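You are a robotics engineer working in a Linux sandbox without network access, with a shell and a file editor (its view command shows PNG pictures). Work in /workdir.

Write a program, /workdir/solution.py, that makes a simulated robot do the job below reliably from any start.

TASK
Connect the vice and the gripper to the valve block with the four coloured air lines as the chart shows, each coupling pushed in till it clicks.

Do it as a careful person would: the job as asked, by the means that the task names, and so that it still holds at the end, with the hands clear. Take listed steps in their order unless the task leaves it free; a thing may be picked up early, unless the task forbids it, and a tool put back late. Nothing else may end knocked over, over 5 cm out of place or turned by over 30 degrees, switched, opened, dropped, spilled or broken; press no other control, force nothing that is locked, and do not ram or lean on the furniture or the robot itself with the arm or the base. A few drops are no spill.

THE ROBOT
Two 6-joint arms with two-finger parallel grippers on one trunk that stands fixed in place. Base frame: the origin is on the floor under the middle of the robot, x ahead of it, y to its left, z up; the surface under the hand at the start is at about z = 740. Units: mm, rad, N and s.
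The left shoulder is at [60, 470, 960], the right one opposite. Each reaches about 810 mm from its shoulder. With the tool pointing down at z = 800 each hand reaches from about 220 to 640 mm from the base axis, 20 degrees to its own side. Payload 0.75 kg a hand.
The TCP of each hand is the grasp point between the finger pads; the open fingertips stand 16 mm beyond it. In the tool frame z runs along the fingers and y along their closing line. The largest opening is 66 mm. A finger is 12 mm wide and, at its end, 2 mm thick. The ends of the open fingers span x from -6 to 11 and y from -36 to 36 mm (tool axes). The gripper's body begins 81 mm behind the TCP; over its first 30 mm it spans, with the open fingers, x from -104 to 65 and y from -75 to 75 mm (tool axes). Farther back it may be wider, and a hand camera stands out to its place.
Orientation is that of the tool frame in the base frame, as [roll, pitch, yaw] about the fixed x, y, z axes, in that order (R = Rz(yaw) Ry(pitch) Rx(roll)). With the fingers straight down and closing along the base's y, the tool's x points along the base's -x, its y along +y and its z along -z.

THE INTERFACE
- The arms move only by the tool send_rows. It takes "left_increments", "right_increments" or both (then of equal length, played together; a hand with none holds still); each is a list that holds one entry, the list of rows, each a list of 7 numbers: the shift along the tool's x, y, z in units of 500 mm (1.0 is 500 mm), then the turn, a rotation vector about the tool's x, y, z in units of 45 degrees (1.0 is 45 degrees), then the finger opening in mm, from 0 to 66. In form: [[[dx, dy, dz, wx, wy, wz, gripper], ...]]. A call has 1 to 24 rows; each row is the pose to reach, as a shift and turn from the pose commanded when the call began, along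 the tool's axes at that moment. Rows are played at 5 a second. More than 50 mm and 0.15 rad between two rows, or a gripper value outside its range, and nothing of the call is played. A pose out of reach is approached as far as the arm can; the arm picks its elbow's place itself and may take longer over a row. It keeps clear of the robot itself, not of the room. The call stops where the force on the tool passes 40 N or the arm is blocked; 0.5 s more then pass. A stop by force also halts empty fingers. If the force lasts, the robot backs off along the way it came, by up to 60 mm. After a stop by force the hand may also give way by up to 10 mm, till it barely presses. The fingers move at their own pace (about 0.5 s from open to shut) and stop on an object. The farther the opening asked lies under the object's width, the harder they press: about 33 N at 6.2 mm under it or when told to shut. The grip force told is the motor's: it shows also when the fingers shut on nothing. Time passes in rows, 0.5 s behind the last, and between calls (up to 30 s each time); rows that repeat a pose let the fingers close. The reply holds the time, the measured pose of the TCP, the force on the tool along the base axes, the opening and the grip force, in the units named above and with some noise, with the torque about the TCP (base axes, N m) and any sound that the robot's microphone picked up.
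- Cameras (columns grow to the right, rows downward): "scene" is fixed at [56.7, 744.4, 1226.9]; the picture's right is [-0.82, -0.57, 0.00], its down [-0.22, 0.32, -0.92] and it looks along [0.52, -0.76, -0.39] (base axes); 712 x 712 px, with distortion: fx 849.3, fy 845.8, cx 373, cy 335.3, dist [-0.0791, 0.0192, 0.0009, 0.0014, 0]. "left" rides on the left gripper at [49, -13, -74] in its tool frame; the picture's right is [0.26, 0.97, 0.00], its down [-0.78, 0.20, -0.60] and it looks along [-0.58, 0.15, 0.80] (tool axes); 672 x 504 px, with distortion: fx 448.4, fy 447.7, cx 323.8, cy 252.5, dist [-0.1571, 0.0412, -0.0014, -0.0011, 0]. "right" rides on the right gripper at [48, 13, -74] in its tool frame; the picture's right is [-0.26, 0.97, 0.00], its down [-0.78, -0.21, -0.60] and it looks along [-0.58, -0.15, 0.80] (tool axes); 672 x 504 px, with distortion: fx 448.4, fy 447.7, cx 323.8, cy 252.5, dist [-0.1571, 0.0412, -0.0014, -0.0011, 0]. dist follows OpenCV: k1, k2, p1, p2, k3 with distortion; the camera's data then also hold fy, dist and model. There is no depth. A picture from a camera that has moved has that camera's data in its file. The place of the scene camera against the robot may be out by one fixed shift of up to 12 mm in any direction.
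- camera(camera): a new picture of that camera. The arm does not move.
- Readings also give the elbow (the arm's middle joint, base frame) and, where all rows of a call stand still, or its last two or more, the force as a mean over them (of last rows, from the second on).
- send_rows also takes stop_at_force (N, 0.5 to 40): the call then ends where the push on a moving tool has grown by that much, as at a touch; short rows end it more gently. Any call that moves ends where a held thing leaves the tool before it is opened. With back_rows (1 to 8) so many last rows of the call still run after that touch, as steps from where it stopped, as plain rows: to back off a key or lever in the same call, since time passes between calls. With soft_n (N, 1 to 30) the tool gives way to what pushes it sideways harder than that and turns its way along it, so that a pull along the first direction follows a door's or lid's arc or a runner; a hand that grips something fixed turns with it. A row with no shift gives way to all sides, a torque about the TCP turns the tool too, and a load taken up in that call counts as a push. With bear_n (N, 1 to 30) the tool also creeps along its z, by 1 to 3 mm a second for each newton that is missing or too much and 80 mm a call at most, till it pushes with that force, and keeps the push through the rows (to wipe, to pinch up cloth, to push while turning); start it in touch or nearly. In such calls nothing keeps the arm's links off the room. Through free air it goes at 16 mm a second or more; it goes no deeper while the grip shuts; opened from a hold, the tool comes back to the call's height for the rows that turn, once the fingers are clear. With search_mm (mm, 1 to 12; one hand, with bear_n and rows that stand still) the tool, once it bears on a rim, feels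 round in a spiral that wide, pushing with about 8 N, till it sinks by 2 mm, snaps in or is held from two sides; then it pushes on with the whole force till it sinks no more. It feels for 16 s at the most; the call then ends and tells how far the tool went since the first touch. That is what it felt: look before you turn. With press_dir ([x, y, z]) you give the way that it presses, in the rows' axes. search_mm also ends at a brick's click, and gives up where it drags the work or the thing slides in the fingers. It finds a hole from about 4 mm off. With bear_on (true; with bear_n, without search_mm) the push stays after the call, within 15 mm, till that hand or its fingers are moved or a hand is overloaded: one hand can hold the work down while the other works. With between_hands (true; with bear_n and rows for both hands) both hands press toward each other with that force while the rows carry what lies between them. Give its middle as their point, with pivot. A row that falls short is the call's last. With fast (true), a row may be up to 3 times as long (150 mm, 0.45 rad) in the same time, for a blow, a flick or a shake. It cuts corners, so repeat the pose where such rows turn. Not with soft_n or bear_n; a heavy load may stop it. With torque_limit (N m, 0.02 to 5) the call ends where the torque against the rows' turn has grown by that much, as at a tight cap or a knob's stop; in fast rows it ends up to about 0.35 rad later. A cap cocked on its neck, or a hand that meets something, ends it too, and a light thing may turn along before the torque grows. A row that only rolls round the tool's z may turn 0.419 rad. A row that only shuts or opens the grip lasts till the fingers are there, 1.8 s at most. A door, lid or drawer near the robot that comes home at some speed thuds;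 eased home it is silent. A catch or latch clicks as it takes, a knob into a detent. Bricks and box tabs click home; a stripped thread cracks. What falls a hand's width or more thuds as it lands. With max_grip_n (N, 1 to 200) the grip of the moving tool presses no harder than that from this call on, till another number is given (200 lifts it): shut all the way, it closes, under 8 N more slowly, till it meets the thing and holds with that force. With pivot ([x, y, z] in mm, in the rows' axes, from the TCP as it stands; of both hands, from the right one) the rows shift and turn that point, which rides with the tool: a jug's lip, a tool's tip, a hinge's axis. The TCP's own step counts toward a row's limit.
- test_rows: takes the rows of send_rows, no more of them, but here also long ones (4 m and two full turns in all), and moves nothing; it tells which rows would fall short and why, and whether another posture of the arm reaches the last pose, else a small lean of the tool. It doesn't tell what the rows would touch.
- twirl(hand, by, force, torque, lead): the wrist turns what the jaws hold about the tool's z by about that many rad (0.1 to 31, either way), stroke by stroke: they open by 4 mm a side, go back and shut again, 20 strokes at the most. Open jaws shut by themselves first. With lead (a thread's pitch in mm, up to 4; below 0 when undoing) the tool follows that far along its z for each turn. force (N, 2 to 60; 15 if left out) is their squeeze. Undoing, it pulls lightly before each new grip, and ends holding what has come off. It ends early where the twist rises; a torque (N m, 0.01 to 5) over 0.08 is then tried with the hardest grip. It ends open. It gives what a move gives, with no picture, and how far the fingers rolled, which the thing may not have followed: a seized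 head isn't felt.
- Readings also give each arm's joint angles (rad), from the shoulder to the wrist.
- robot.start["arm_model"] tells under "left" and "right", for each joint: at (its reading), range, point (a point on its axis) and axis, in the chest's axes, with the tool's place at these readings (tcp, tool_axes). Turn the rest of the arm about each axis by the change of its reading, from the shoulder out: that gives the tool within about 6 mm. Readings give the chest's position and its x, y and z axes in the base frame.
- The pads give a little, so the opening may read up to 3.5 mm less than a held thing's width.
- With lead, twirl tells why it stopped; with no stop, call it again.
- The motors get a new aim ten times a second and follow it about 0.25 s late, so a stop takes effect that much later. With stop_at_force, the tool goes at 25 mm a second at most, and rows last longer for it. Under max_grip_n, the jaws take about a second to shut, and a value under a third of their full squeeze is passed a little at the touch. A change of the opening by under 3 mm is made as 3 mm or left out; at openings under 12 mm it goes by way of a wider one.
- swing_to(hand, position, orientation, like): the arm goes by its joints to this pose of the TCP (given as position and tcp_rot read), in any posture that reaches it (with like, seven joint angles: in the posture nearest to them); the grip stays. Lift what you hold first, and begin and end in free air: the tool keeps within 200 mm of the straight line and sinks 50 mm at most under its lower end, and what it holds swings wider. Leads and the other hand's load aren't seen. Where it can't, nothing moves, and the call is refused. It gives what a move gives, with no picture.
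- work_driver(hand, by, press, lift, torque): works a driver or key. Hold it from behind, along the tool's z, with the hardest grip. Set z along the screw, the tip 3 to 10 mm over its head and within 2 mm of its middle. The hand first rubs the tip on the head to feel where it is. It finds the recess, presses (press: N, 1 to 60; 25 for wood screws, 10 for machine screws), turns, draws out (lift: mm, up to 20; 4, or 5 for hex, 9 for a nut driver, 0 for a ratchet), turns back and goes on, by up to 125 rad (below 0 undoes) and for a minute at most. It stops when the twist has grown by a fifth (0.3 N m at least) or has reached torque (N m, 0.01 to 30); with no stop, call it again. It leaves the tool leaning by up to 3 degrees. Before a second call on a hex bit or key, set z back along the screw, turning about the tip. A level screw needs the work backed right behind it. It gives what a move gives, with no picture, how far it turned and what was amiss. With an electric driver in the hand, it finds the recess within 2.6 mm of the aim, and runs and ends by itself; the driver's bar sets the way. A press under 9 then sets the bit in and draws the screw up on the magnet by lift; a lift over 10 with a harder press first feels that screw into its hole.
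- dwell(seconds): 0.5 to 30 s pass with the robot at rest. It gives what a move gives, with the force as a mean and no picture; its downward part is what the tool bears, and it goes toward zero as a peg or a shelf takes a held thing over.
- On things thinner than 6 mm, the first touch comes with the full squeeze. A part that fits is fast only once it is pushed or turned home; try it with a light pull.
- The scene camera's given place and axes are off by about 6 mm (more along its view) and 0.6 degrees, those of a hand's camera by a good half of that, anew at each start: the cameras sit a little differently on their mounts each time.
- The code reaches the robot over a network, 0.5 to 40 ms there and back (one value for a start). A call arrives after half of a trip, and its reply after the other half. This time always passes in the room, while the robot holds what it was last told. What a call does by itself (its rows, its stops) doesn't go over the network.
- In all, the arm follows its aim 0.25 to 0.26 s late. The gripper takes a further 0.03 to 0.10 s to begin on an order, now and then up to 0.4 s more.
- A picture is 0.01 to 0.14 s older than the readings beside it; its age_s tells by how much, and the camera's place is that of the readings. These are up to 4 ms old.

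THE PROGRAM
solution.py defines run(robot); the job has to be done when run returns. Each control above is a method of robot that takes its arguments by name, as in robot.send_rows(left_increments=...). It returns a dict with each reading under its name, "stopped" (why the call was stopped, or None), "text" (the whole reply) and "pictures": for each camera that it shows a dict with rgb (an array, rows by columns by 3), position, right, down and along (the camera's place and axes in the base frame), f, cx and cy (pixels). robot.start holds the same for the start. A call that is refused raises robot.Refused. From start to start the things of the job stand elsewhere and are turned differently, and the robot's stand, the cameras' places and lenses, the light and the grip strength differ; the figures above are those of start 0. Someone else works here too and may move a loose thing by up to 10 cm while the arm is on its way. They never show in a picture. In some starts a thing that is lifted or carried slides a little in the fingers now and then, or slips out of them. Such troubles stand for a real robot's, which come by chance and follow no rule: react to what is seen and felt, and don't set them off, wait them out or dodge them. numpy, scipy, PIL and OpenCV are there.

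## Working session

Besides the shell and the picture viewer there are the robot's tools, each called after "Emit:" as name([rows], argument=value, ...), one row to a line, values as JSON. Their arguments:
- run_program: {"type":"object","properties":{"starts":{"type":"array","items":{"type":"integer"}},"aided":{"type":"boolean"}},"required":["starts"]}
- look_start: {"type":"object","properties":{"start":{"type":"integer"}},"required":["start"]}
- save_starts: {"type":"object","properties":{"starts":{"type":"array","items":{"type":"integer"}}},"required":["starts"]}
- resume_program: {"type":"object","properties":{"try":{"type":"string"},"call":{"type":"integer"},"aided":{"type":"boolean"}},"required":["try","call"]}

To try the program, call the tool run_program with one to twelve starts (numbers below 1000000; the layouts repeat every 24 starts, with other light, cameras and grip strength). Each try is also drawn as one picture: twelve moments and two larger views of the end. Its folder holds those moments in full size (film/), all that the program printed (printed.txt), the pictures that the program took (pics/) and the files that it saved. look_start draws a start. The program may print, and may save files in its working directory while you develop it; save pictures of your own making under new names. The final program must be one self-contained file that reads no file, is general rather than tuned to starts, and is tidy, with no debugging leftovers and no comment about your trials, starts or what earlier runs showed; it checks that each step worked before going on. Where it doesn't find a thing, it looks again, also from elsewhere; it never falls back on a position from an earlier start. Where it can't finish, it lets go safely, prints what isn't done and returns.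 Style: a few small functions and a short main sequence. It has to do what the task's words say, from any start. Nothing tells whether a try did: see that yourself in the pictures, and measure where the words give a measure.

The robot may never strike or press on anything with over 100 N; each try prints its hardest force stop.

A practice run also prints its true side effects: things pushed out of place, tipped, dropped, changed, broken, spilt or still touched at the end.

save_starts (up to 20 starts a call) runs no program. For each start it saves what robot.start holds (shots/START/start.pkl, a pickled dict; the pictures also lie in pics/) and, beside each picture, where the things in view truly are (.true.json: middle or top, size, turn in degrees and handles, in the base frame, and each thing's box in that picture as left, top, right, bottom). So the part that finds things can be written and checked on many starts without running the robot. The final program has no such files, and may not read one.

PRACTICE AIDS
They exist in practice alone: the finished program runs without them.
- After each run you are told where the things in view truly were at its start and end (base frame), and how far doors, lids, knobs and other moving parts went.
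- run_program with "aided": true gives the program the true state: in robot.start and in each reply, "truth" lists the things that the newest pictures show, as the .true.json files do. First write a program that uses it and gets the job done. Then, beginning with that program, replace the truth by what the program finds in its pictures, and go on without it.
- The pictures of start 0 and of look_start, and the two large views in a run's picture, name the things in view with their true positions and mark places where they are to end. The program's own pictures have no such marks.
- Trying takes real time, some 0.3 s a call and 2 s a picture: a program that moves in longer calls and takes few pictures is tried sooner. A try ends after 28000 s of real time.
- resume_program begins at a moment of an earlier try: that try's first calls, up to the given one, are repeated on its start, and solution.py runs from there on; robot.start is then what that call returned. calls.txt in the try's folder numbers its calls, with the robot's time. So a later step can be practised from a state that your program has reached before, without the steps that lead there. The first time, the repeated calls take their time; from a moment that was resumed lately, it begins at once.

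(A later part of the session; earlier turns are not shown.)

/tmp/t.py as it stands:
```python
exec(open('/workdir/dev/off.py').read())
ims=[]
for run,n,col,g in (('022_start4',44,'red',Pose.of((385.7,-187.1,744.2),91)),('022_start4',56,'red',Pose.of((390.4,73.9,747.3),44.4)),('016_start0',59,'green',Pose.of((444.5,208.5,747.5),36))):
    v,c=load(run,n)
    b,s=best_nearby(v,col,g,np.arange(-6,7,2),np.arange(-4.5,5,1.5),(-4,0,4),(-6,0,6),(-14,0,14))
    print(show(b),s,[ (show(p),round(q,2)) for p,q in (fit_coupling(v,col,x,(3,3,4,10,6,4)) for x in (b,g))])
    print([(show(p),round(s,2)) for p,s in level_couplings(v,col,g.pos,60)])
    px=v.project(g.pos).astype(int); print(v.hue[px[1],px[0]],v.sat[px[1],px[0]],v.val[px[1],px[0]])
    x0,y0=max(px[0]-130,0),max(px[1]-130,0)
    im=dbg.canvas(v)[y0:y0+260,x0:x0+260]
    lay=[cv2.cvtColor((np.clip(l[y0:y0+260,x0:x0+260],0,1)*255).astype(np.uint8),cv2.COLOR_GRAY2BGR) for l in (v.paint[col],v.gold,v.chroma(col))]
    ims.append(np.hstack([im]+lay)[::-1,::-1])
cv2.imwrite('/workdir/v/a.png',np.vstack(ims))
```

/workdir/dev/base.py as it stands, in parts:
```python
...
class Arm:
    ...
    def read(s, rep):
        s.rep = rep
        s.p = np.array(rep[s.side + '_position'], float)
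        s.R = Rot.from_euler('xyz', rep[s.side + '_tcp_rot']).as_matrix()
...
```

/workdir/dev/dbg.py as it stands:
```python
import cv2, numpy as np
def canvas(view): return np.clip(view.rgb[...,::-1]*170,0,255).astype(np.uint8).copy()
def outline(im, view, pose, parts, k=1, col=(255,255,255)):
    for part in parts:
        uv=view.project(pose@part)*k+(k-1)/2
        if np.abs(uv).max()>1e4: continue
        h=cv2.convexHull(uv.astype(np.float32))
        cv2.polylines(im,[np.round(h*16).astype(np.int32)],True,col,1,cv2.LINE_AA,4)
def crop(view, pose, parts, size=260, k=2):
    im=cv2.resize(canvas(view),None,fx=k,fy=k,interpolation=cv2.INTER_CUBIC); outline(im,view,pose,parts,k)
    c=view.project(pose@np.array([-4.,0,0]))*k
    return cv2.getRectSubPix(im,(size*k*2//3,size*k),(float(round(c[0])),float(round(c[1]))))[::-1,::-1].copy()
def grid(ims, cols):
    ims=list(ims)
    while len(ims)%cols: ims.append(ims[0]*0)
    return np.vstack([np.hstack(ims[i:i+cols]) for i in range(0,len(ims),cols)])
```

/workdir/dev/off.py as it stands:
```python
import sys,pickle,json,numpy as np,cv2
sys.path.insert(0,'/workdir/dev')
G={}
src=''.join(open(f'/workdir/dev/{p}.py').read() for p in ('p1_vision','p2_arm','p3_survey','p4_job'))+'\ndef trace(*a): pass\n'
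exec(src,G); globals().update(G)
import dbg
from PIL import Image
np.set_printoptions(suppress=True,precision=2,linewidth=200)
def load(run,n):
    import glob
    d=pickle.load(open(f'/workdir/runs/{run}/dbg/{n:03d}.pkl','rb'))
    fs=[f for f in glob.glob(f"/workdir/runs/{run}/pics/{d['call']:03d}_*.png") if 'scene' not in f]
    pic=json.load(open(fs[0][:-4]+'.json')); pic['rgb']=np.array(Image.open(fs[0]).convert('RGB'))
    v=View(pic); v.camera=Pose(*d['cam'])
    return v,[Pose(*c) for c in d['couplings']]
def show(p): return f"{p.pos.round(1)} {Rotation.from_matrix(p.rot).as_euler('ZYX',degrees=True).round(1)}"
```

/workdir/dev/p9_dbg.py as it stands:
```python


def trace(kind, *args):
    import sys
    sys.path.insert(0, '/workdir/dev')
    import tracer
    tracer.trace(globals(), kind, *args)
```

View /workdir/v/a.png

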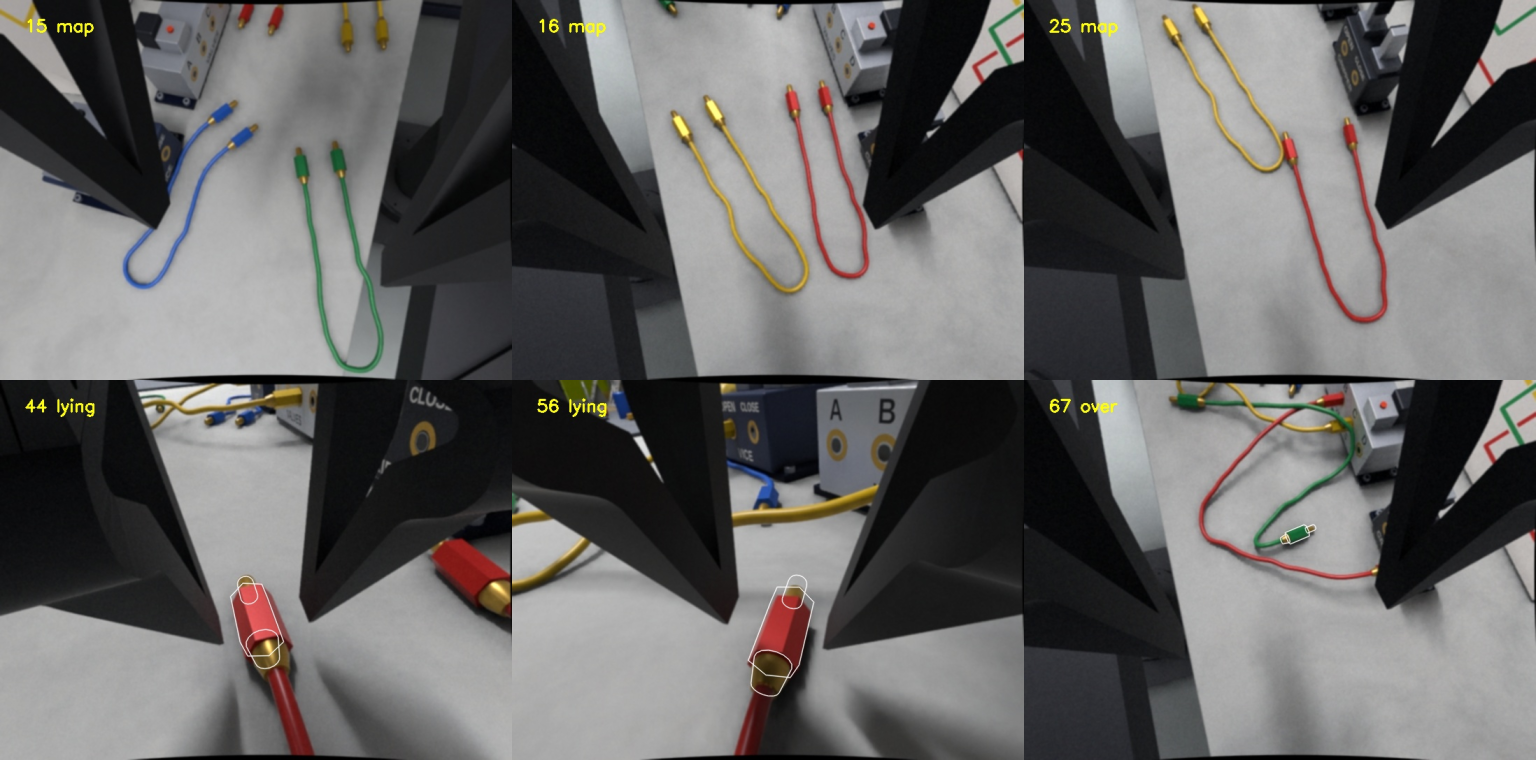

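```bash
cd /workdir; ls runs/022_start4/pics | grep png | head -12 | xargs; ls runs/022_start4/pics | grep png | tail -3 | xargs; grep camera runs/022_start4/calls.txt | head -8 | xargs;  grep camera runs/022_start4/calls.txt | tail -2; grep -c camera runs/022_start4/calls.txt; ls runs/022_start4/pics | grep -c png
```

```text
000_left.png 000_right.png 000_scene.png 002_left.png 006_right.png 010_left.png 012_left.png 015_left.png 017_left.png 020_left.png 022_left.png 026_right.png
654_left.png 660_left.png 663_left.png
2 2.1 s camera 5 7.0 s camera 8 13.1 s camera 10 15.6 s camera 12 18.4 s camera 14 22.5 s camera 16 26.3 s camera 18 29.9 s camera
604 1070.3 s camera
607 1073.2 s camera
103
106
```

```bash
cd /workdir; python3 - <<'EOF'
p='dev/off.py'; s=open(p).read()
s=s.replace('''    fs=[f for f in glob.glob(f"/workdir/runs/{run}/pics/{d['call']:03d}_*.png") if 'scene' not in f]
''','''    cams=[int(l.split()[0]) for l in open(f'/workdir/runs/{run}/calls.txt') if 'camera' in l]
    fs=sorted([f for f in glob.glob(f"/workdir/runs/{run}/pics/*.png") if '/000_' not in f],key=lambda f:int(f.split('/')[-1].split('_')[0]))[max(i for i,c in enumerate(cams) if c<=d['call']):]
''')
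open(p,'w').write(s)
EOF
python3 /tmp/t.py
```

```text
[ 384.1 -181.1  748.2] [91.  0.  0.] 0.9438946 [('[ 385.2 -175.   739.5] [89.6  5.1 20.1]', np.float64(0.43)), ('[ 385.7 -186.3  746.1] [91.2 -1.3  1.6]', np.float64(0.97))]
[('[ 386.7 -176.6  744.2] [88.  0.  0.]', np.float32(0.94))]
358.79413 0.611477 1.3248316
[393.9  73.2 751.3] [44.4  0.   0. ] 0.9864772 [('[390.1  70.7 754. ] [43.1 -5.2 -4.4]', np.float64(0.55)), ('[389.7  72.1 749.6] [44.4 -0.2 -1. ]', np.float64(0.97))]
[('[396.   77.9 747.3] [44.  0.  0.]', np.float32(0.94))]
0.9440366 0.71323884 1.0473113
[448.6 209.6 751.5] [36.  0.  0.] 0.65369546 [('[447.7 209.8 749.6] [35.8  1.3 -3. ]', np.float64(0.61)), ('[447.6 209.8 749.7] [35.8  1.4 -3.5]', np.float64(0.6))]
[('[453.2 214.3 747.5] [-138.    0.    0.]', np.float32(0.6))]
127.17799 0.52283305 0.44224125
```

View /workdir/v/a.png

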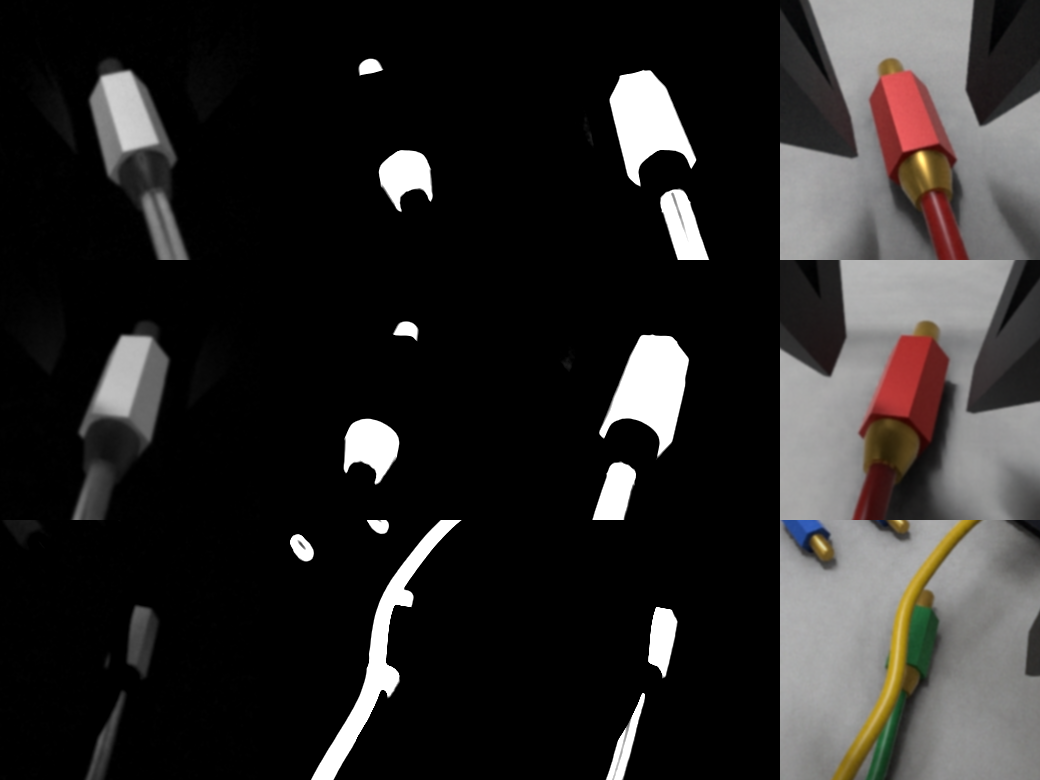

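```bash
cd /workdir; python3 - <<'EOF'
import re,glob,numpy as np
rows=[]
for d in sorted(glob.glob('runs/016_*')+glob.glob('runs/022_*')+glob.glob('runs/026_*')):
    for l in open(d+'/log.txt'):
        m=re.match(r'  pic (\d+) held \[(.*?)\] hpr\[(.*?)\] (\S+)',l)
        if m:
            p=np.array(m.group(2).split(),float); h=np.array(m.group(3).split(),float)
            zp=p[2]+(2.5-p[0])*np.tan(np.radians(h[1]))
            rows.append((zp,float(m.group(4)),p[0],p[1],(h[0]%360)-180,h[1],d[5:],m.group(1)))
a=np.array([r[:6] for r in rows]); print(len(a)); print(np.percentile(a,[0,2,10,50,90,98,100],axis=0).round(2))
for r in sorted(rows)[-8:]: print(np.round(r[:6],2),r[6:])
for r in sorted(rows,key=lambda r:r[1])[:8]: print(np.round(r[:6],2),r[6:])
EOF
```

```text
84
[[  6.31   0.61 -10.2   -1.6   -1.6  -24.2 ]
 [  9.43   0.63  -8.91  -1.33  -1.   -22.38]
 [ 10.92   0.68  -5.07  -0.8   -0.67 -19.78]
 [ 12.97   0.81  -3.3    0.25   0.   -16.3 ]
 [ 15.25   0.97  -0.92   1.47   0.7  -14.56]
 [ 18.15   0.99   4.1    1.63   1.3  -10.4 ]
 [ 22.4    1.     4.3    2.1    1.4   13.6 ]]
[ 15.69   0.87  -2.7   -1.1    0.1  -16.2 ] ('026_start7', '49')
[ 15.85   0.74  -1.9    0.6    0.5  -15.9 ] ('022_start3', '77')
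[ 15.91   0.76  -3.3   -1.1    0.4  -15.3 ] ('026_start7', '72')
[ 16.09   0.86  -9.5    0.8   -0.5  -17.2 ] ('016_start0', '107')
[ 17.48   0.82 -10.2    0.2   -1.6  -15.5 ] ('022_start3', '106')
[ 17.77   0.76  -2.3    0.3   -0.7  -12.1 ] ('016_start13', '124')
[ 18.88   0.68  -8.     0.1    1.3  -14.  ] ('026_start3', '85')
[22.4   0.76 -6.2   0.    0.5  13.6 ] ('016_start13', '160')
[ 12.53   0.61  -3.8    0.5    0.1  -17.4 ] ('016_start13', '76')
[ 10.99   0.62  -2.9    1.4   -0.6  -16.6 ] ('022_start2', '61')
[ 11.34   0.64  -3.8   -0.3   -0.1  -18.1 ] ('016_start13', '180')
[ 10.37   0.65  -3.3   -1.4    1.4  -19.3 ] ('022_start2', '77')
[ 10.89   0.66  -3.     1.5    0.4  -21.9 ] ('022_start2', '83')
[ 11.75   0.66  -5.1    0.6   -0.5  -17.2 ] ('022_start3', '112')
[ 12.69   0.67  -3.     0.1   -0.6  -16.3 ] ('026_start3', '97')
[ 13.28   0.68  -2.     0.5   -0.5  -16.3 ] ('016_start13', '154')
```

```bash
cd /workdir; ls; ls dev; cat dev/mk.sh; wc -l dev/p*.py; cat dev/p4_job.py
```

```text
__pycache__
dev
pics
runs
shots
solution.py
start0
v
__pycache__
an.py
base.py
dbg.py
ds.py
e1.py
lay.py
logsheet.py
mk.sh
mkx.sh
off.py
old_p4_job_v1.py
p1_vision.py
p2_arm.py
p3_survey.py
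p4_job.py
p9_dbg.py
poses.pkl
resume.py
ringobs.pkl
sheet.py
t1.py
t10.py
t11.py
t12.py
t13.py
t14.py
t15.py
t16.py
t17.py
t2.py
t3.py
t4.py
t5.py
t6.py
t7.py
t8.py
t9.py
tracer.py
vis0.py
vis_st.py
x1.py
x2.py
x3.py
x4.py
x5.py
x6.py
xl.py
#!/bin/bash
cd /workdir && cat dev/p1_vision.py dev/p2_arm.py dev/p3_survey.py dev/p4_job.py dev/p9_dbg.py > solution.py && python3 -m py_compile solution.py && wc -l solution.py
  390 dev/p1_vision.py
  144 dev/p2_arm.py
   82 dev/p3_survey.py
  570 dev/p4_job.py
    7 dev/p9_dbg.py
 1193 total


# ---------------------------------------------------------------- room for the hand

# Boxes as (low corner, high corner): the blocks with what stands on them (row frame), the robot's own platform (base frame).
BLOCKS = [((0, 150, -43), (120, 252, 32)), ((10, 155, 32), (110, 247, 57)), ((0, -81, -43), (60, 81, 27)),
          ((12, -62, 27), (70, 62, 57)), ((0, -245, -43), (60, -157, 27)), ((12, -235, 27), (45, -167, 87))]
PLATFORM = [((-300, -600, 770), (160, 600, 833))]
BENCH_DEPTH = 275.0  # from the ports to the bench's near edge
OPEN, WIDE, SHUT_ON_HEXAGON = 28.0, 66.0, 15.0
PAD = np.array([2.5, 0.0, 8.0])  # the place between the pads that takes a coupling's axis (tool frame)
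LEAN, GRIP_AT = 18.0, -6.0
LONGEST_LEVER = 515.0  # an arm cannot push firmly along a line that passes farther from its shoulder
SEATED_DEPTH, DETENT_DEPTH = TIP - HEX_FRONT, 8.0

# Where an end may be gripped: place along it, turn of the hand, cost. A cost under 1 means that it can be plugged so.
END_GRIPS = [(GRIP_AT + shift, 0, abs(shift) / 40) for shift in (0, -3, 6)] + [(-3, 180, 1.0)]
END_GRIPS += [(along, turn, 1.0 + abs(along) / 200) for along in (19, -27, -40, -52) for turn in (0, 180)]
HOSE_GRIPS = [(0, 0, 0.0), (0, 180, 0.0)]
FINGER_PATH = np.array([(x, side * y, z) for x in (-6, -2, 3, 7, 11) for y in (13.5, 16.5) for z in (13, 8, 0, -12, -24) for side in (-1, 1)])


def hand_points(opening):
    """Points on the hand's outside (tool frame), the fingertips' corners first."""
    sections = [((-6, 11), 2, 16), ((-11, 15), 7, 0), ((-16, 20), 12, -15), ((-20, 24), 17, -32), ((-25, 28), 20, -48), ((-20, 22), 20, -65)]
    fingers = [(x, side * (opening / 2 + thick), z) for xs, thick, z in sections for x in xs for side in (-1, 1)]
    rail = [(x, y, -78) for x in (-20, 20) for y in (-75, -55, 55, 75)]
    cameras = [(x, y, z) for x, z in ((45, -80), (64, -74), (-70, -110), (-108, -100)) for y in (-24, 24)]
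    return np.array(fingers + rail + cameras, float)


FINGERTIPS = hand_points(SHUT_ON_HEXAGON)[:4]


def gap_to(boxes, points):
    low, high = np.array(boxes, float).transpose(1, 0, 2)
    return np.maximum(low - points[:, None], points[:, None] - high).max(2).min()


def grip_pose(coupling, along=GRIP_AT, turn=0, lean=LEAN, roll=0):
    """The tool around a lying coupling or hose, with the fingertips no lower than the bench."""
    tool = coupling @ tool_pose((along, 0, 0), turn, lean, roll) @ Pose(-PAD)
    floor = min(coupling.pos[2] - LYING_Z, 1.5) + BENCH_Z
    too_low = floor - (tool @ FINGERTIPS)[:, 2].min()
    return tool.shifted(tool.rot[:, 2] * max(too_low, 0) / tool.rot[2, 2])


def backed_off(tool, by):
    return tool @ Pose((0, 0, -by))


def at_port(port, held, depth, roll):
    """The tool's pose that holds the nipple so deep in the port."""
    return port @ Pose.of((depth - TIP, 0, 0), roll=roll) @ held.inverse()


def distance(a, b):
    return np.linalg.norm(a.pos - b.pos)


class Job:
    """What is known of the work: where the ports are, which line goes where, what is done and what was last seen."""

    def __init__(self, arms, row, wiring):
        self.arms, self.row, self.wiring = arms, row, wiring
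        self.seated, self.tried, self.views, self.last_arm = set(), [], [], arms[0]

    def port(self, index):
        return port_of(self.row, index)

    def free_ports(self, colour):
        return [index for index in self.wiring[colour] if index not in self.seated]

    def plugged(self, colour):
        """The poses of the line's ends that sit in their ports."""
        return [self.port(index) @ Pose((-HEX_FRONT, 0, 0)) for index in self.wiring[colour] if index in self.seated]

    def tries_near(self, pose, within):
        return sum(distance(pose, other) < within for other in self.tried)

    def use(self, arm):
        """Gets the other arm out of the way."""
        self.last_arm = arm
        park(next(other for other in self.arms if other is not arm))

    def room(self, tool, opening=OPEN):
        """How far the hand stays from the blocks, the seated couplings and the platform."""
        plugs = [((-45, PORT_Y[index] - 8, -8), (0, PORT_Y[index] + 8, 8)) for index in self.seated]
        points = tool @ hand_points(opening)
        return min(gap_to(BLOCKS + plugs, self.row.inverse() @ points), gap_to(PLATFORM, points) - 8)

    def roll_for(self, arm, index, held=None):
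        """The least roll about the port's axis with which the arm can plug it, or None."""
        lying = Pose((0, 0, LYING_Z))
        margin = 8 if held else 14
        if abs((self.port(index).inverse() @ arm.shoulder)[1]) > LONGEST_LEVER:
            return None
        for roll in -arm.sign * np.arange(0, 43 if held else 37, 6):
            tool = at_port(self.port(index), held or grip_pose(lying).inverse() @ lying, 7, roll)
            if arm.reaches(tool, margin) and self.room(tool) > 2:
                return roll
        return None

    def grips(self, arm, thing, places=END_GRIPS):
        """The arm's ways to take a lying thing, as (cost, tool pose, whether it can be plugged so)."""
        found = []
        for (along, turn, cost), lean, roll in product(places, (LEAN, 10, 25), (0, -12, 12, -24, 24)):
            tool = grip_pose(thing, along, turn, lean, roll)
            if arm.reaches(tool, 4) and arm.reaches(tool.shifted(UP * 100)) and self.room(tool) > 6:
                extra = abs(lean - LEAN) / 50 + abs(roll) / 100 + 0.4 * self.tries_near(tool, 7)
                found.append((cost + extra, tool, cost < 1))
        return found


# ---------------------------------------------------------------- looking over the bench

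# Places from which a hand looks down on the bench: back, aside, up, heading, lean (row frame, left arm's signs).
OVERVIEWS = [(185, 250, 280, -88, -24), (185, 420, 280, -88, -24), (240, 150, 230, -50, -20), (130, 320, 260, -15, -20)]
MAP_STEP = 2.5


def overviews(job):
    """Takes one overview after another, with the last used arm first, and yields each."""
    job.views = []
    for back, aside, up, heading, lean in OVERVIEWS:
        for arm in sorted(job.arms, key=lambda arm: arm is not job.last_arm):
            poses = [tool_pose(job.row @ (-back, (aside + more) * arm.sign, up), job.row.heading + heading * arm.sign, lean) for more in (0, 40, 80)]
            for pose in [pose for pose in poses if arm.reaches(pose)][:1]:
                job.use(arm)
                arm.opening = WIDE
                rise_to(arm, pose)
                job.views.append(with_bare(arm.look(), 6))
                yield job.views[-1][0]


def look_all_over(job):
    for _, view in zip(range(4), overviews(job)):
        trace("pic", "map", view, [], [])  #DBG


def line_map(job, colour):
    """Where the overviews show a line on the bench: all its points, and poses along its bare hose."""
    xs, ys = np.arange(-BENCH_DEPTH - 20, -8, MAP_STEP), np.arange(-640, 640, MAP_STEP)
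    grid = job.row @ np.stack(np.meshgrid(xs, ys, [LYING_Z - 3 - PORT_Z], indexing="ij"), -1)[:, :, 0]
    steepness = np.array([unit(view.camera.pos - grid)[..., 2] * (view.sample(view.val, grid) > 0.3) for view, _ in job.views])
    paints = np.array([view.sample(view.paint[colour], grid) for view, _ in job.views])
    mask = (np.take_along_axis(paints, steepness.argmax(0)[None], 0)[0] > 0.5) & (steepness.max(0) > 0.6)
    labels, _ = ndimage.label(ndimage.binary_dilation(mask, iterations=3))
    mask &= np.bincount(labels[mask], minlength=labels.max() + 1)[labels] > 60
    points, hose = grid[mask], []
    for point in points[::6]:
        around = points[np.linalg.norm(points - point, axis=1) < 17]
        spreads, axes = np.linalg.eigh(np.cov(around[:, :2].T)) if len(around) > 14 else (None, None)
        if axes is not None and spreads[0] < 9 and spreads[1] > 55:
            hose.append(Pose.of((*around.mean(0)[:2], LYING_Z), np.degrees(np.arctan2(axes[1, 1], axes[0, 1]))))
    return points, hose


def loose_couplings(job, view, colour, middle, radius):
    """The couplings around a point that are neither plugged nor part of the blocks or the chart, as (pose, likeness)."""
    def is_loose(pose):
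        x, y, _ = job.row.inverse() @ pose.pos
        ray = unit(pose.pos - view.camera.pos)
        on_plug = any(np.linalg.norm(np.cross(end.pos - view.camera.pos, ray)) < 16 for end in job.plugged(colour))
        return x < (-8 if abs(y) < 260 else 90) and ray[2] < -0.5 and not on_plug
    return [(pose, score) for pose, score in level_couplings(view, colour, middle, radius) if score > 0.6 and is_loose(pose)]


def find_ends(job, colour):
    """The line's loose ends. Looks from more places until it is sure of them all."""
    wanted, seen, ends = len(job.free_ports(colour)), [], []
    for view in overviews(job):
        found = loose_couplings(job, view, colour, np.r_[view.camera.pos[:2], LYING_Z], 330)
        trace("pic", "over", view, [f[0] for f in found], [], [(p.pos.round().tolist(), round(p.heading), round(float(s), 2)) for p, s in found])  #DBG
        seen += [(score - 0.08 * job.tries_near(pose, 20), pose) for pose, score in found]
        ends = []
        for score, pose in sorted(seen, key=lambda item: -item[0]):
            if len(ends) < wanted and all(np.any(np.abs(other.inverse() @ pose.pos) > (36, 14, 50)) for _, other in ends):
                ends.append((score, pose))
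        if len(ends) == wanted and ends[-1][0] > 0.84 - 0.03 * len(job.views):
            break
    return [pose for score, pose in ends if score > 0.5]


# ---------------------------------------------------------------- taking and laying down

def see_lying(view, colour, guesses):
    """The exact pose of a lying or propped coupling, from the guess that fits the picture best, or None."""
    fits = []
    for guess in guesses:
        pose, _ = best_nearby(view, colour, guess, np.arange(-6, 7, 2), np.arange(-4.5, 5, 1.5), (-4, 0, 4), (-6, 0, 6), (-14, 0, 14))
        fits.append(fit_coupling(view, colour, pose, (3, 3, 4, 10, 6, 4)))
    trace("pic", "lying", view, [f[0] for f in fits], [], *[x for f in fits for x in f])  #DBG
    pose, share = max(fits, key=lambda fit: fit[1], default=(None, 0))
    if share < 0.55:
        return None
    pitch = -np.degrees(np.arcsin(pose.axis[2]))
    return Pose.of(pose.pos, pose.heading, pitch if abs(pitch) > 5 else 0)


def inspect(job, arm, colour, guess):
    """Brings the hand's camera close over a coupling. Returns the picture and the coupling's exact pose, or None."""
    heading = min(job.grips(arm, guess), key=lambda grip: grip[0])[1].heading + 180
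    tools = [tool_pose(Pose.of(guess.pos, heading) @ (-back, 0, up), heading, lean, roll)
             for up, roll, (back, lean) in product((95, 120, 150), (0, -15, 15), ((45, 8), (20, -5), (0, -15), (60, 20)))]
    tool = next((tool for tool in tools if arm.reaches(tool) and job.room(tool, WIDE) > 10), None)
    if not tool or not arm.move(tool.shifted(UP * 30), tool):
        return None, None
    view = arm.look()
    found = [seen for lift in (0, 15, 30) for seen in loose_couplings(job, view, colour, guess.pos + UP * lift, 60)]
    found.sort(key=lambda seen: np.linalg.norm((seen[0].pos - guess.pos)[:2]) / 150 - seen[1])
    return view, see_lying(view, colour, [pose for pose, _ in found[:2]])


def close_on(arm, tool):
    """Goes down the last stretch to a grip and shuts the fingers. Tells whether they hold something of a line's size."""
    if not (arm.move(backed_off(tool, 9), pace=8) and arm.move(backed_off(tool, 1), pace=5)):
        return False
    arm.grip(0)
    trace("gripped", arm.width, arm.grasp)  #DBG
    return 2 < arm.width < 19


def pick(job, arm, colour, guess):
    """Takes hold of a line's end and lifts it. Returns the coupling's pose in the tool frame and whether that is fit to plug."""
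    view, coupling = inspect(job, arm, colour, guess)
    grips = job.grips(arm, coupling) if coupling else []
    job.tried.append(guess)
    if not grips:
        return None, False
    views = job.views + [with_bare(view, 1)]
    costs = [cost + 8 * crowding(views, tool @ FINGER_PATH).mean() for cost, tool, _ in grips]
    _, tool, fit_to_plug = grips[int(np.argmin(costs))]
    held = tool.inverse() @ coupling
    trace("grip", min(costs), grips[int(np.argmin(costs))][0], fit_to_plug, held, 'best plug', min([c for c, g in zip(costs, grips) if g[2]], default=9))  #DBG
    job.tried[-1] = tool
    arm.opening = OPEN
    arm.move(backed_off(tool, 45).shifted(UP * 40), backed_off(tool, 45), backed_off(tool, 22), pace=15)
    if fit_to_plug:
        coupling = see_lying(arm.look(), colour, [coupling])
        if not coupling:
            return None, False
        tool = grip_like(tool, coupling, held)
    if not close_on(arm, tool):
        return None, False
    held = arm.pose.inverse() @ coupling
    fit_to_plug &= 12 < arm.width < 17
    arm.move(backed_off(arm.pose, 25), backed_off(arm.pose, 25).shifted(UP * 65), pace=15)
    return (held, fit_to_plug) if arm.width > 2 else (None, False)


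def grip_like(tool, coupling, held):
    """The planned grip, carried over to where the coupling has now been seen."""
    moved = coupling @ held.inverse()
    lowest = min(coupling.pos[2] - LYING_Z, 1.5) + BENCH_Z - (moved @ FINGERTIPS)[:, 2].min()
    return moved.shifted(UP * max(lowest, 0))


def let_go(arm):
    """Opens the fingers a little and draws them back."""
    arm.grip(OPEN)
    arm.move(backed_off(arm.pose, 45), pace=15)


def lay_down(arm, tool):
    """Lowers what the hand holds at the tool's place until the fingertips are at the bench, and lets go."""
    tool = tool.shifted(UP * (BENCH_Z + 2 - (tool @ FINGERTIPS)[:, 2].min()))
    if arm.move(tool.shifted(UP * 70), pace=20):
        arm.move(tool.shifted(UP * 15), tool, pace=12)
    let_go(arm)


def put_down(job, arm, colour, index, held):
    """Lays the held end on a bare spot from where an arm can take it to its port."""
    here, others = arm.pose @ held, [other for other in COLOURS if other != colour]
    takers = [taker for taker in job.arms if job.roll_for(taker, index) is not None]
    lanes = [PORT_Y[port] for port in job.wiring[colour] if port != index]
    patch = np.array(list(product(range(-60, 41, 8), range(-28, 29, 7), (-4, 10, 24))), float)
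    options = []
    for back, y, heading in product(range(70, 191, 20), range(-360, 361, 20), (0, -20, 20, -40, 40, -65, 65, -90, 90, -135, 135)):
        spot = job.row @ Pose.of((-back, y, LYING_Z + 1 - PORT_Z), heading)
        cost = abs(heading) / 150 + distance(spot, here) / 600 + abs(y - PORT_Y[index]) / 600 + abs(back - 110) / 300
        cost += 2 * any(distance(spot, end) > 380 for end in job.plugged(colour)) + sum(max(0, 1 - abs(y - lane) / 70) for lane in lanes)
        options.append((cost, spot))
    best = (np.inf, arm.pose)
    for cost, spot in sorted(options, key=lambda option: option[0]):
        if cost >= best[0]:
            break
        for tool in (spot @ Pose.of(roll=roll) @ held.inverse() for roll in (0, -20 * arm.sign)):
            if arm.reaches(tool.shifted(UP * 60), 5) and job.room(tool) > 8:
                spare = max((585 - taker.stretch(grip_pose(spot, roll=12 * -taker.sign)) for taker in takers if taker.reaches(grip_pose(spot), -30)), default=-90)
                total = cost + max(0, 50 - spare) / 50 + 10 * crowding(job.views, spot @ patch, others).mean() + 0.5 * job.tries_near(spot, 40)
                best = min(best, (total, tool), key=lambda option: option[0])
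                break
    trace("put", best[0], best[1] @ held)  #DBG
    lay_down(arm, best[1])


def haul(job, hose, cost_of, goal_of, lift):
    """Takes a hose at the cheapest clear spot and pulls it over the bench to a goal. Tells whether it got hold of it."""
    best = (np.inf, None, None, None)
    for spot in sorted(hose, key=cost_of)[:60]:
        if cost_of(spot) >= best[0]:
            break
        on_bench = (job.row.inverse() @ spot.pos)[0] > 12 - BENCH_DEPTH
        for arm in job.arms if on_bench else []:
            for cost, tool, _ in sorted(job.grips(arm, spot, HOSE_GRIPS), key=lambda grip: grip[0])[:4]:
                goal = goal_of(spot) @ spot.inverse() @ tool
                cost += cost_of(spot) + 8 * crowding(job.views, tool @ FINGER_PATH).mean() + 0.5 * job.tries_near(tool, 25)
                if cost < best[0] and arm.reaches(goal) and arm.reaches(goal.shifted(UP * max(lift, 70))) and job.room(goal) > 6:
                    best = (cost, arm, tool, goal)
    _, arm, tool, goal = best
    trace("HAUL", best[0], arm and arm.side, tool, goal)  #DBG
    if not arm:
        return False
    job.use(arm)
    job.tried.append(tool)
    arm.opening = OPEN
    rise_to(arm, backed_off(tool, 45).shifted(UP * 70))
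    held = arm.move(backed_off(tool, 45), backed_off(tool, 22), pace=15) and close_on(arm, tool)
    if held and arm.move(tool.shifted(UP * lift), goal.shifted(UP * lift), pace=15):
        arm.move(goal.shifted(UP * 3), pace=15)
    let_go(arm)
    return held


# ---------------------------------------------------------------- making room

CLEAR_OF_PORTS = 265.0  # lines that wait for their turn lie farther aside than this (row frame)
LANES = (65.0, 170.0)  # and so far from the ports


def pull_aside(job, colour, side, lane):
    """Pulls a line by its bend until it lies clear of the stretch in front of the ports. Tells whether it had to."""
    points, hose = line_map(job, colour)
    asides = side * (job.row.inverse() @ points)[:, 1]
    if not hose or asides.min() > CLEAR_OF_PORTS - 25:
        return False
    ends = points[asides < asides.min() + 50].mean(0)
    length = max(np.linalg.norm(spot.pos - ends) for spot in hose)

    def goal_of(spot):
        trailing = np.degrees(np.arctan2(*(spot.pos - ends)[1::-1]))
        aside = CLEAR_OF_PORTS + 25 + np.linalg.norm(spot.pos - ends)
        return Pose.of(job.row @ (-lane, side * aside, LYING_Z - PORT_Z), spot.heading + 90 * side - trailing)
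    return haul(job, hose, lambda spot: (length - np.linalg.norm(spot.pos - ends)) / 40, goal_of, 25)


def make_room(job):
    """Pulls all lines but the first aside, so that each can later be laid over the finished ones. Returns the lines' order."""
    look_all_over(job)
    middles = {colour: job.row.inverse() @ line_map(job, colour)[0] for colour in COLOURS}
    middles = {colour: points.mean(0) if len(points) else np.array([-BENCH_DEPTH, 1, 0]) for colour, points in middles.items()}
    sides = {colour: np.sign(middle[1]) for colour, middle in middles.items()}
    order = sorted(COLOURS, key=lambda colour: min(sides[colour] * job.port(index).pos[1] for index in job.wiring[colour]))
    trace("ORDER", order, middles)  #DBG
    for _ in range(3):
        moved = False
        for colour in sorted(order[1:], key=lambda colour: -middles[colour][0]):
            nearer = any(sides[other] == sides[colour] and middles[other][0] > middles[colour][0] for other in COLOURS)
            if pull_aside(job, colour, sides[colour], LANES[nearer]):
                moved = True
                look_all_over(job)
        if not moved:
            break
    return [(colour, sides[colour]) for colour in order]


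def bring_out(job, colour, side):
    """Lifts a line by its hose and lays it elsewhere, to bring out an end that is covered or hangs over the edge."""
    points, hose = line_map(job, colour)
    anchor = next(iter(job.plugged(colour)), job.row @ Pose((0, 0, 0)))

    def goal_of(spot):
        length = max(distance(spot, anchor), 150)
        turn = side if job.tries_near(spot, 1000) % 6 < 4 else -side
        pos = anchor.pos * (1, 1, 0) + (-80, turn * np.sqrt(length ** 2 - 80 ** 2), LYING_Z)
        before, after = (np.degrees(np.arctan2(*(p - anchor.pos)[1::-1])) for p in (spot.pos, pos))
        return Pose.of(pos, spot.heading + after - before)
    return haul(job, hose, lambda spot: abs(distance(spot, anchor) - 330) / 80, goal_of, 130)


# ---------------------------------------------------------------- plugging

# A cocked coupling jams, so it is pushed at several small tilts: force, pitch, heading.
ROCKING = [(16, -2, 0), (17, -4, 0), (18, -2, 1.5), (19, 0, 0), (20, 2, 0), (20, 0, -1.5), (21, -2, 0), (22, -4, 0), (23, -2, 0), (24, 0, 0)]


def see_held(arm, view, colour, held):
    """The held coupling's pose in the tool frame as the picture shows it, or None."""
    spread, shifts = (3, 2, 3, 15, 6, 2), (np.arange(-12, 12.1, 1.5), (-2, 0, 2), np.arange(-6, 6.1, 1.5))
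    pose, share = fit_coupling(view, colour, arm.pose @ held, spread)
    if share < 0.85:
        guess, _ = best_nearby(view, colour, arm.pose @ held, *shifts, pitches=range(-24, 25, 6))
        pose, share = max((pose, share), fit_coupling(view, colour, guess, spread), key=lambda fit: fit[1])
    seen = arm.pose.inverse() @ pose
    trace("pic", "held", view, [pose], [], seen, share)  #DBG
    across = unit(np.cross(np.cross(seen.axis, (0, 1, 0)), seen.axis))
    return Pose(seen.pos, np.c_[seen.axis, across, np.cross(seen.axis, across)]) if share > 0.55 else None


def see_port(view, port, coupling):
    """The port's pose, corrected by its ring as seen past the held coupling."""
    hidden = [hull_of(view, coupling, part) for part in (NIPPLE, HEXAGON)]
    seen, share = fit_outline(view, port, lambda trial: ring_outline(view, trial, [0], hidden), (3, 3, 3, 0.1, 0.1, 0.1), (12, 6, 3, 2))
    trace("pic", "ring", view, [coupling], [seen], seen.pos - port.pos, share)  #DBG
    return seen if share > 0.45 else port


def tip_in(port, arm, held):
    """Where the nipple's tip is in the port's frame."""
    return port.inverse() @ (arm.pose @ held @ (TIP, 0, 0))


def feel_in(arm, port, held):
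    """Presses lightly along the port's axis. Tells whether the nipple went into the hole."""
    for force in (5, 10, 14, 16):
        arm.press(arm.pose @ held.pos, port.axis, force)
        depth = tip_in(port, arm, held)[0]
        trace("tip", force, tip_in(port, arm, held))  #DBG
        trace("truth", arm, port)  #DBG
        if arm.clicked or (force > 12 and depth > 5):
            return True
        if force > 8 and depth < 2.5:
            break
    arm.press(arm.pose @ held.pos, port.axis, 0)
    return False


def push_home(arm, port, held, more):
    """Pushes firmly and rocks the coupling a little about its nipple, until it clicks or slides in the fingers. Then eases off."""
    start, nipple = arm.pose, arm.pose @ held @ (TIP - 4, 0, 0)
    for force, pitch, heading in ROCKING:
        if arm.clicked or arm.width < 3 or (arm.pose.pos - start.pos) @ port.axis > 8:
            break
        pivot = arm.pose @ held @ (TIP - 4, 0, 0)
        rocked = Pose.of(nipple + port.axis * ((pivot - nipple) @ port.axis), heading, pitch) @ start.shifted(-nipple)
        arm.press(pivot, port.axis, force + more, rocked)
        trace("tip", 'push', f"{force + more}/{pitch}/{heading}", tip_in(port, arm, held))  #DBG
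        trace("truth", arm, port)  #DBG
    arm.press(arm.pose @ held.pos, port.axis, 0)


def insert(job, arm, colour, index, held):
    """Steers the held coupling into a port. Returns the port's and the coupling's poses as seen, and whether it went in."""
    port = job.port(index)
    for attempt in range(4):
        roll = job.roll_for(arm, index, held)
        if roll is None:
            break
        start = at_port(port, held, -45, roll)
        arm.move(*[start.shifted(UP * 60)] * (attempt == 0), start, at_port(port, held, -32, roll), pace=20)
        view = arm.look()
        seen = see_held(arm, view, colour, held) if arm.width > 10 else None
        held = seen or held
        roll = job.roll_for(arm, index, held)
        if not seen or roll is None:
            break
        port = see_port(view, port, arm.pose @ held)
        for depth in (-20, -11, -5, 0, 3):
            aside = port.rot @ (tip_in(port, arm, held) * (0, 0.3, 0.3)) * (depth > -10)
            arm.move(at_port(port, held, depth, roll).shifted(aside), pace=5)
            trace("tip", tip_in(port, arm, held))  #DBG
            if depth == -11:
                port = see_port(arm.look(), port, arm.pose @ held)
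        if arm.width > 10 and feel_in(arm, port, held):
            return port, held, True
        arm.move(arm.pose.shifted(-12 * port.axis), pace=5)
    return port, held, False


def take_ferrule(arm, port):
    """Shifts the grip on a half-inserted coupling to behind its hexagon, past which the fingers cannot slide."""
    coupling = port @ Pose((DETENT_DEPTH - TIP, 0, 0))
    tool = Pose(coupling @ (-26, 0, 0), arm.pose.rot) @ Pose(-PAD)
    arm.grip(OPEN - 4)
    arm.move(tool.shifted(-6 * port.axis), pace=6)
    arm.move(tool, pace=3)
    arm.grip(0)
    trace("regrip", arm.width)  #DBG
    return arm.pose.inverse() @ coupling


def plug(job, arm, colour, index, held):
    """Takes the held coupling to its port and pushes it in until it clicks; failing that, lays it down again."""
    arm.clicked = False
    port, held, entered = insert(job, arm, colour, index, held)
    if entered:
        push_home(arm, port, held, 0)
        for more in (2, 6):
            if not arm.clicked:
                held = take_ferrule(arm, port)
                push_home(arm, port, held, more)
    trace("PLUG", colour, PORTS[index], arm.clicked)  #DBG
    if arm.clicked:
        job.seated.add(index)
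        job.tried = []
    if arm.clicked or arm.width < 2:
        let_go(arm)
    else:
        arm.move(arm.pose.shifted(-40 * port.axis), arm.pose.shifted(UP * 60 - 40 * port.axis), pace=10)
        put_down(job, arm, colour, index, held)


# ---------------------------------------------------------------- the job

def pairings(job, colour, ends):
    """Which end should go to which port, as (cost, end, port), so that the hose keeps its bend and drags the other end least."""
    ports = job.free_ports(colour)
    if len(ports) == 2 and len(ends) == 2 and distance(*ends) > 120:
        ends = sorted(ends, key=lambda end: -end.pos[1])
        return [(distance(job.port(port), other) / 300, end, port) for end, other, port in zip(ends, ends[::-1], ports)]
    found = []
    for end, other in zip(ends, ends[::-1]):
        far = max(ports, key=lambda port: abs(job.port(port).pos[1] - end.pos[1]))
        on_its_side = ((other.inverse() @ end.pos)[1] > 0) == (far == ports[0])
        found.append((0.0 if on_its_side else 0.8, end, far))
    return found


def next_move(job, colour):
    """The (arm, end, port) to work on next, or None if no end can be found and reached."""
    options = []
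    for (cost, end, index), arm in product(pairings(job, colour, find_ends(job, colour)), job.arms):
        grip = min((cost for cost, _, _ in job.grips(arm, end)), default=None)
        if grip is not None and job.tries_near(end, 25) < 3:
            handing_on = 0.9 * (job.roll_for(arm, index) is None)
            options.append((cost + grip + handing_on + 0.4 * job.tries_near(end, 25) + arm.stretch(grip_pose(end)) / 1000, (arm, end, index)))
    return min(options, key=lambda option: option[0], default=(0, None))[1]


def connect_line(job, colour, side):
    job.last_arm, job.tried = job.arms[int(side < 0)], []
    for _ in range(12):
        if not job.free_ports(colour):
            return
        trace("state", job, colour, side)  #DBG
        move = next_move(job, colour)
        if not move:
            bring_out(job, colour, side)
            continue
        arm, end, index = move
        trace("WORK", arm.side, colour, end, PORTS[index], job.roll_for(arm, index))  #DBG
        job.use(arm)
        held, fit_to_plug = pick(job, arm, colour, end)
        if fit_to_plug and job.roll_for(arm, index, held) is not None:
            plug(job, arm, colour, index, held)
        elif held:
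            put_down(job, arm, colour, index, held)
        else:
            let_go(arm)


def run(robot):
    arms = [Arm(robot, "left"), Arm(robot, "right")]
    row = survey(arms)
    wiring = row and read_wiring(arms, row)
    if not wiring:
        print("Nothing is connected: the ports or the chart could not be made out.")
        return
    job = Job(arms, row, wiring)
    trace("state", job, None, None)  #DBG
    order = make_room(job)
    trace("order", order)  #DBG
    for colour, side in order * 2:
        connect_line(job, colour, side)
    for arm in arms:
        park(arm)
    missing = [name for index, name in enumerate(PORTS) if index not in job.seated]
    print("Not connected: " + ", ".join(missing) if missing else "All eight couplings clicked home.")
```

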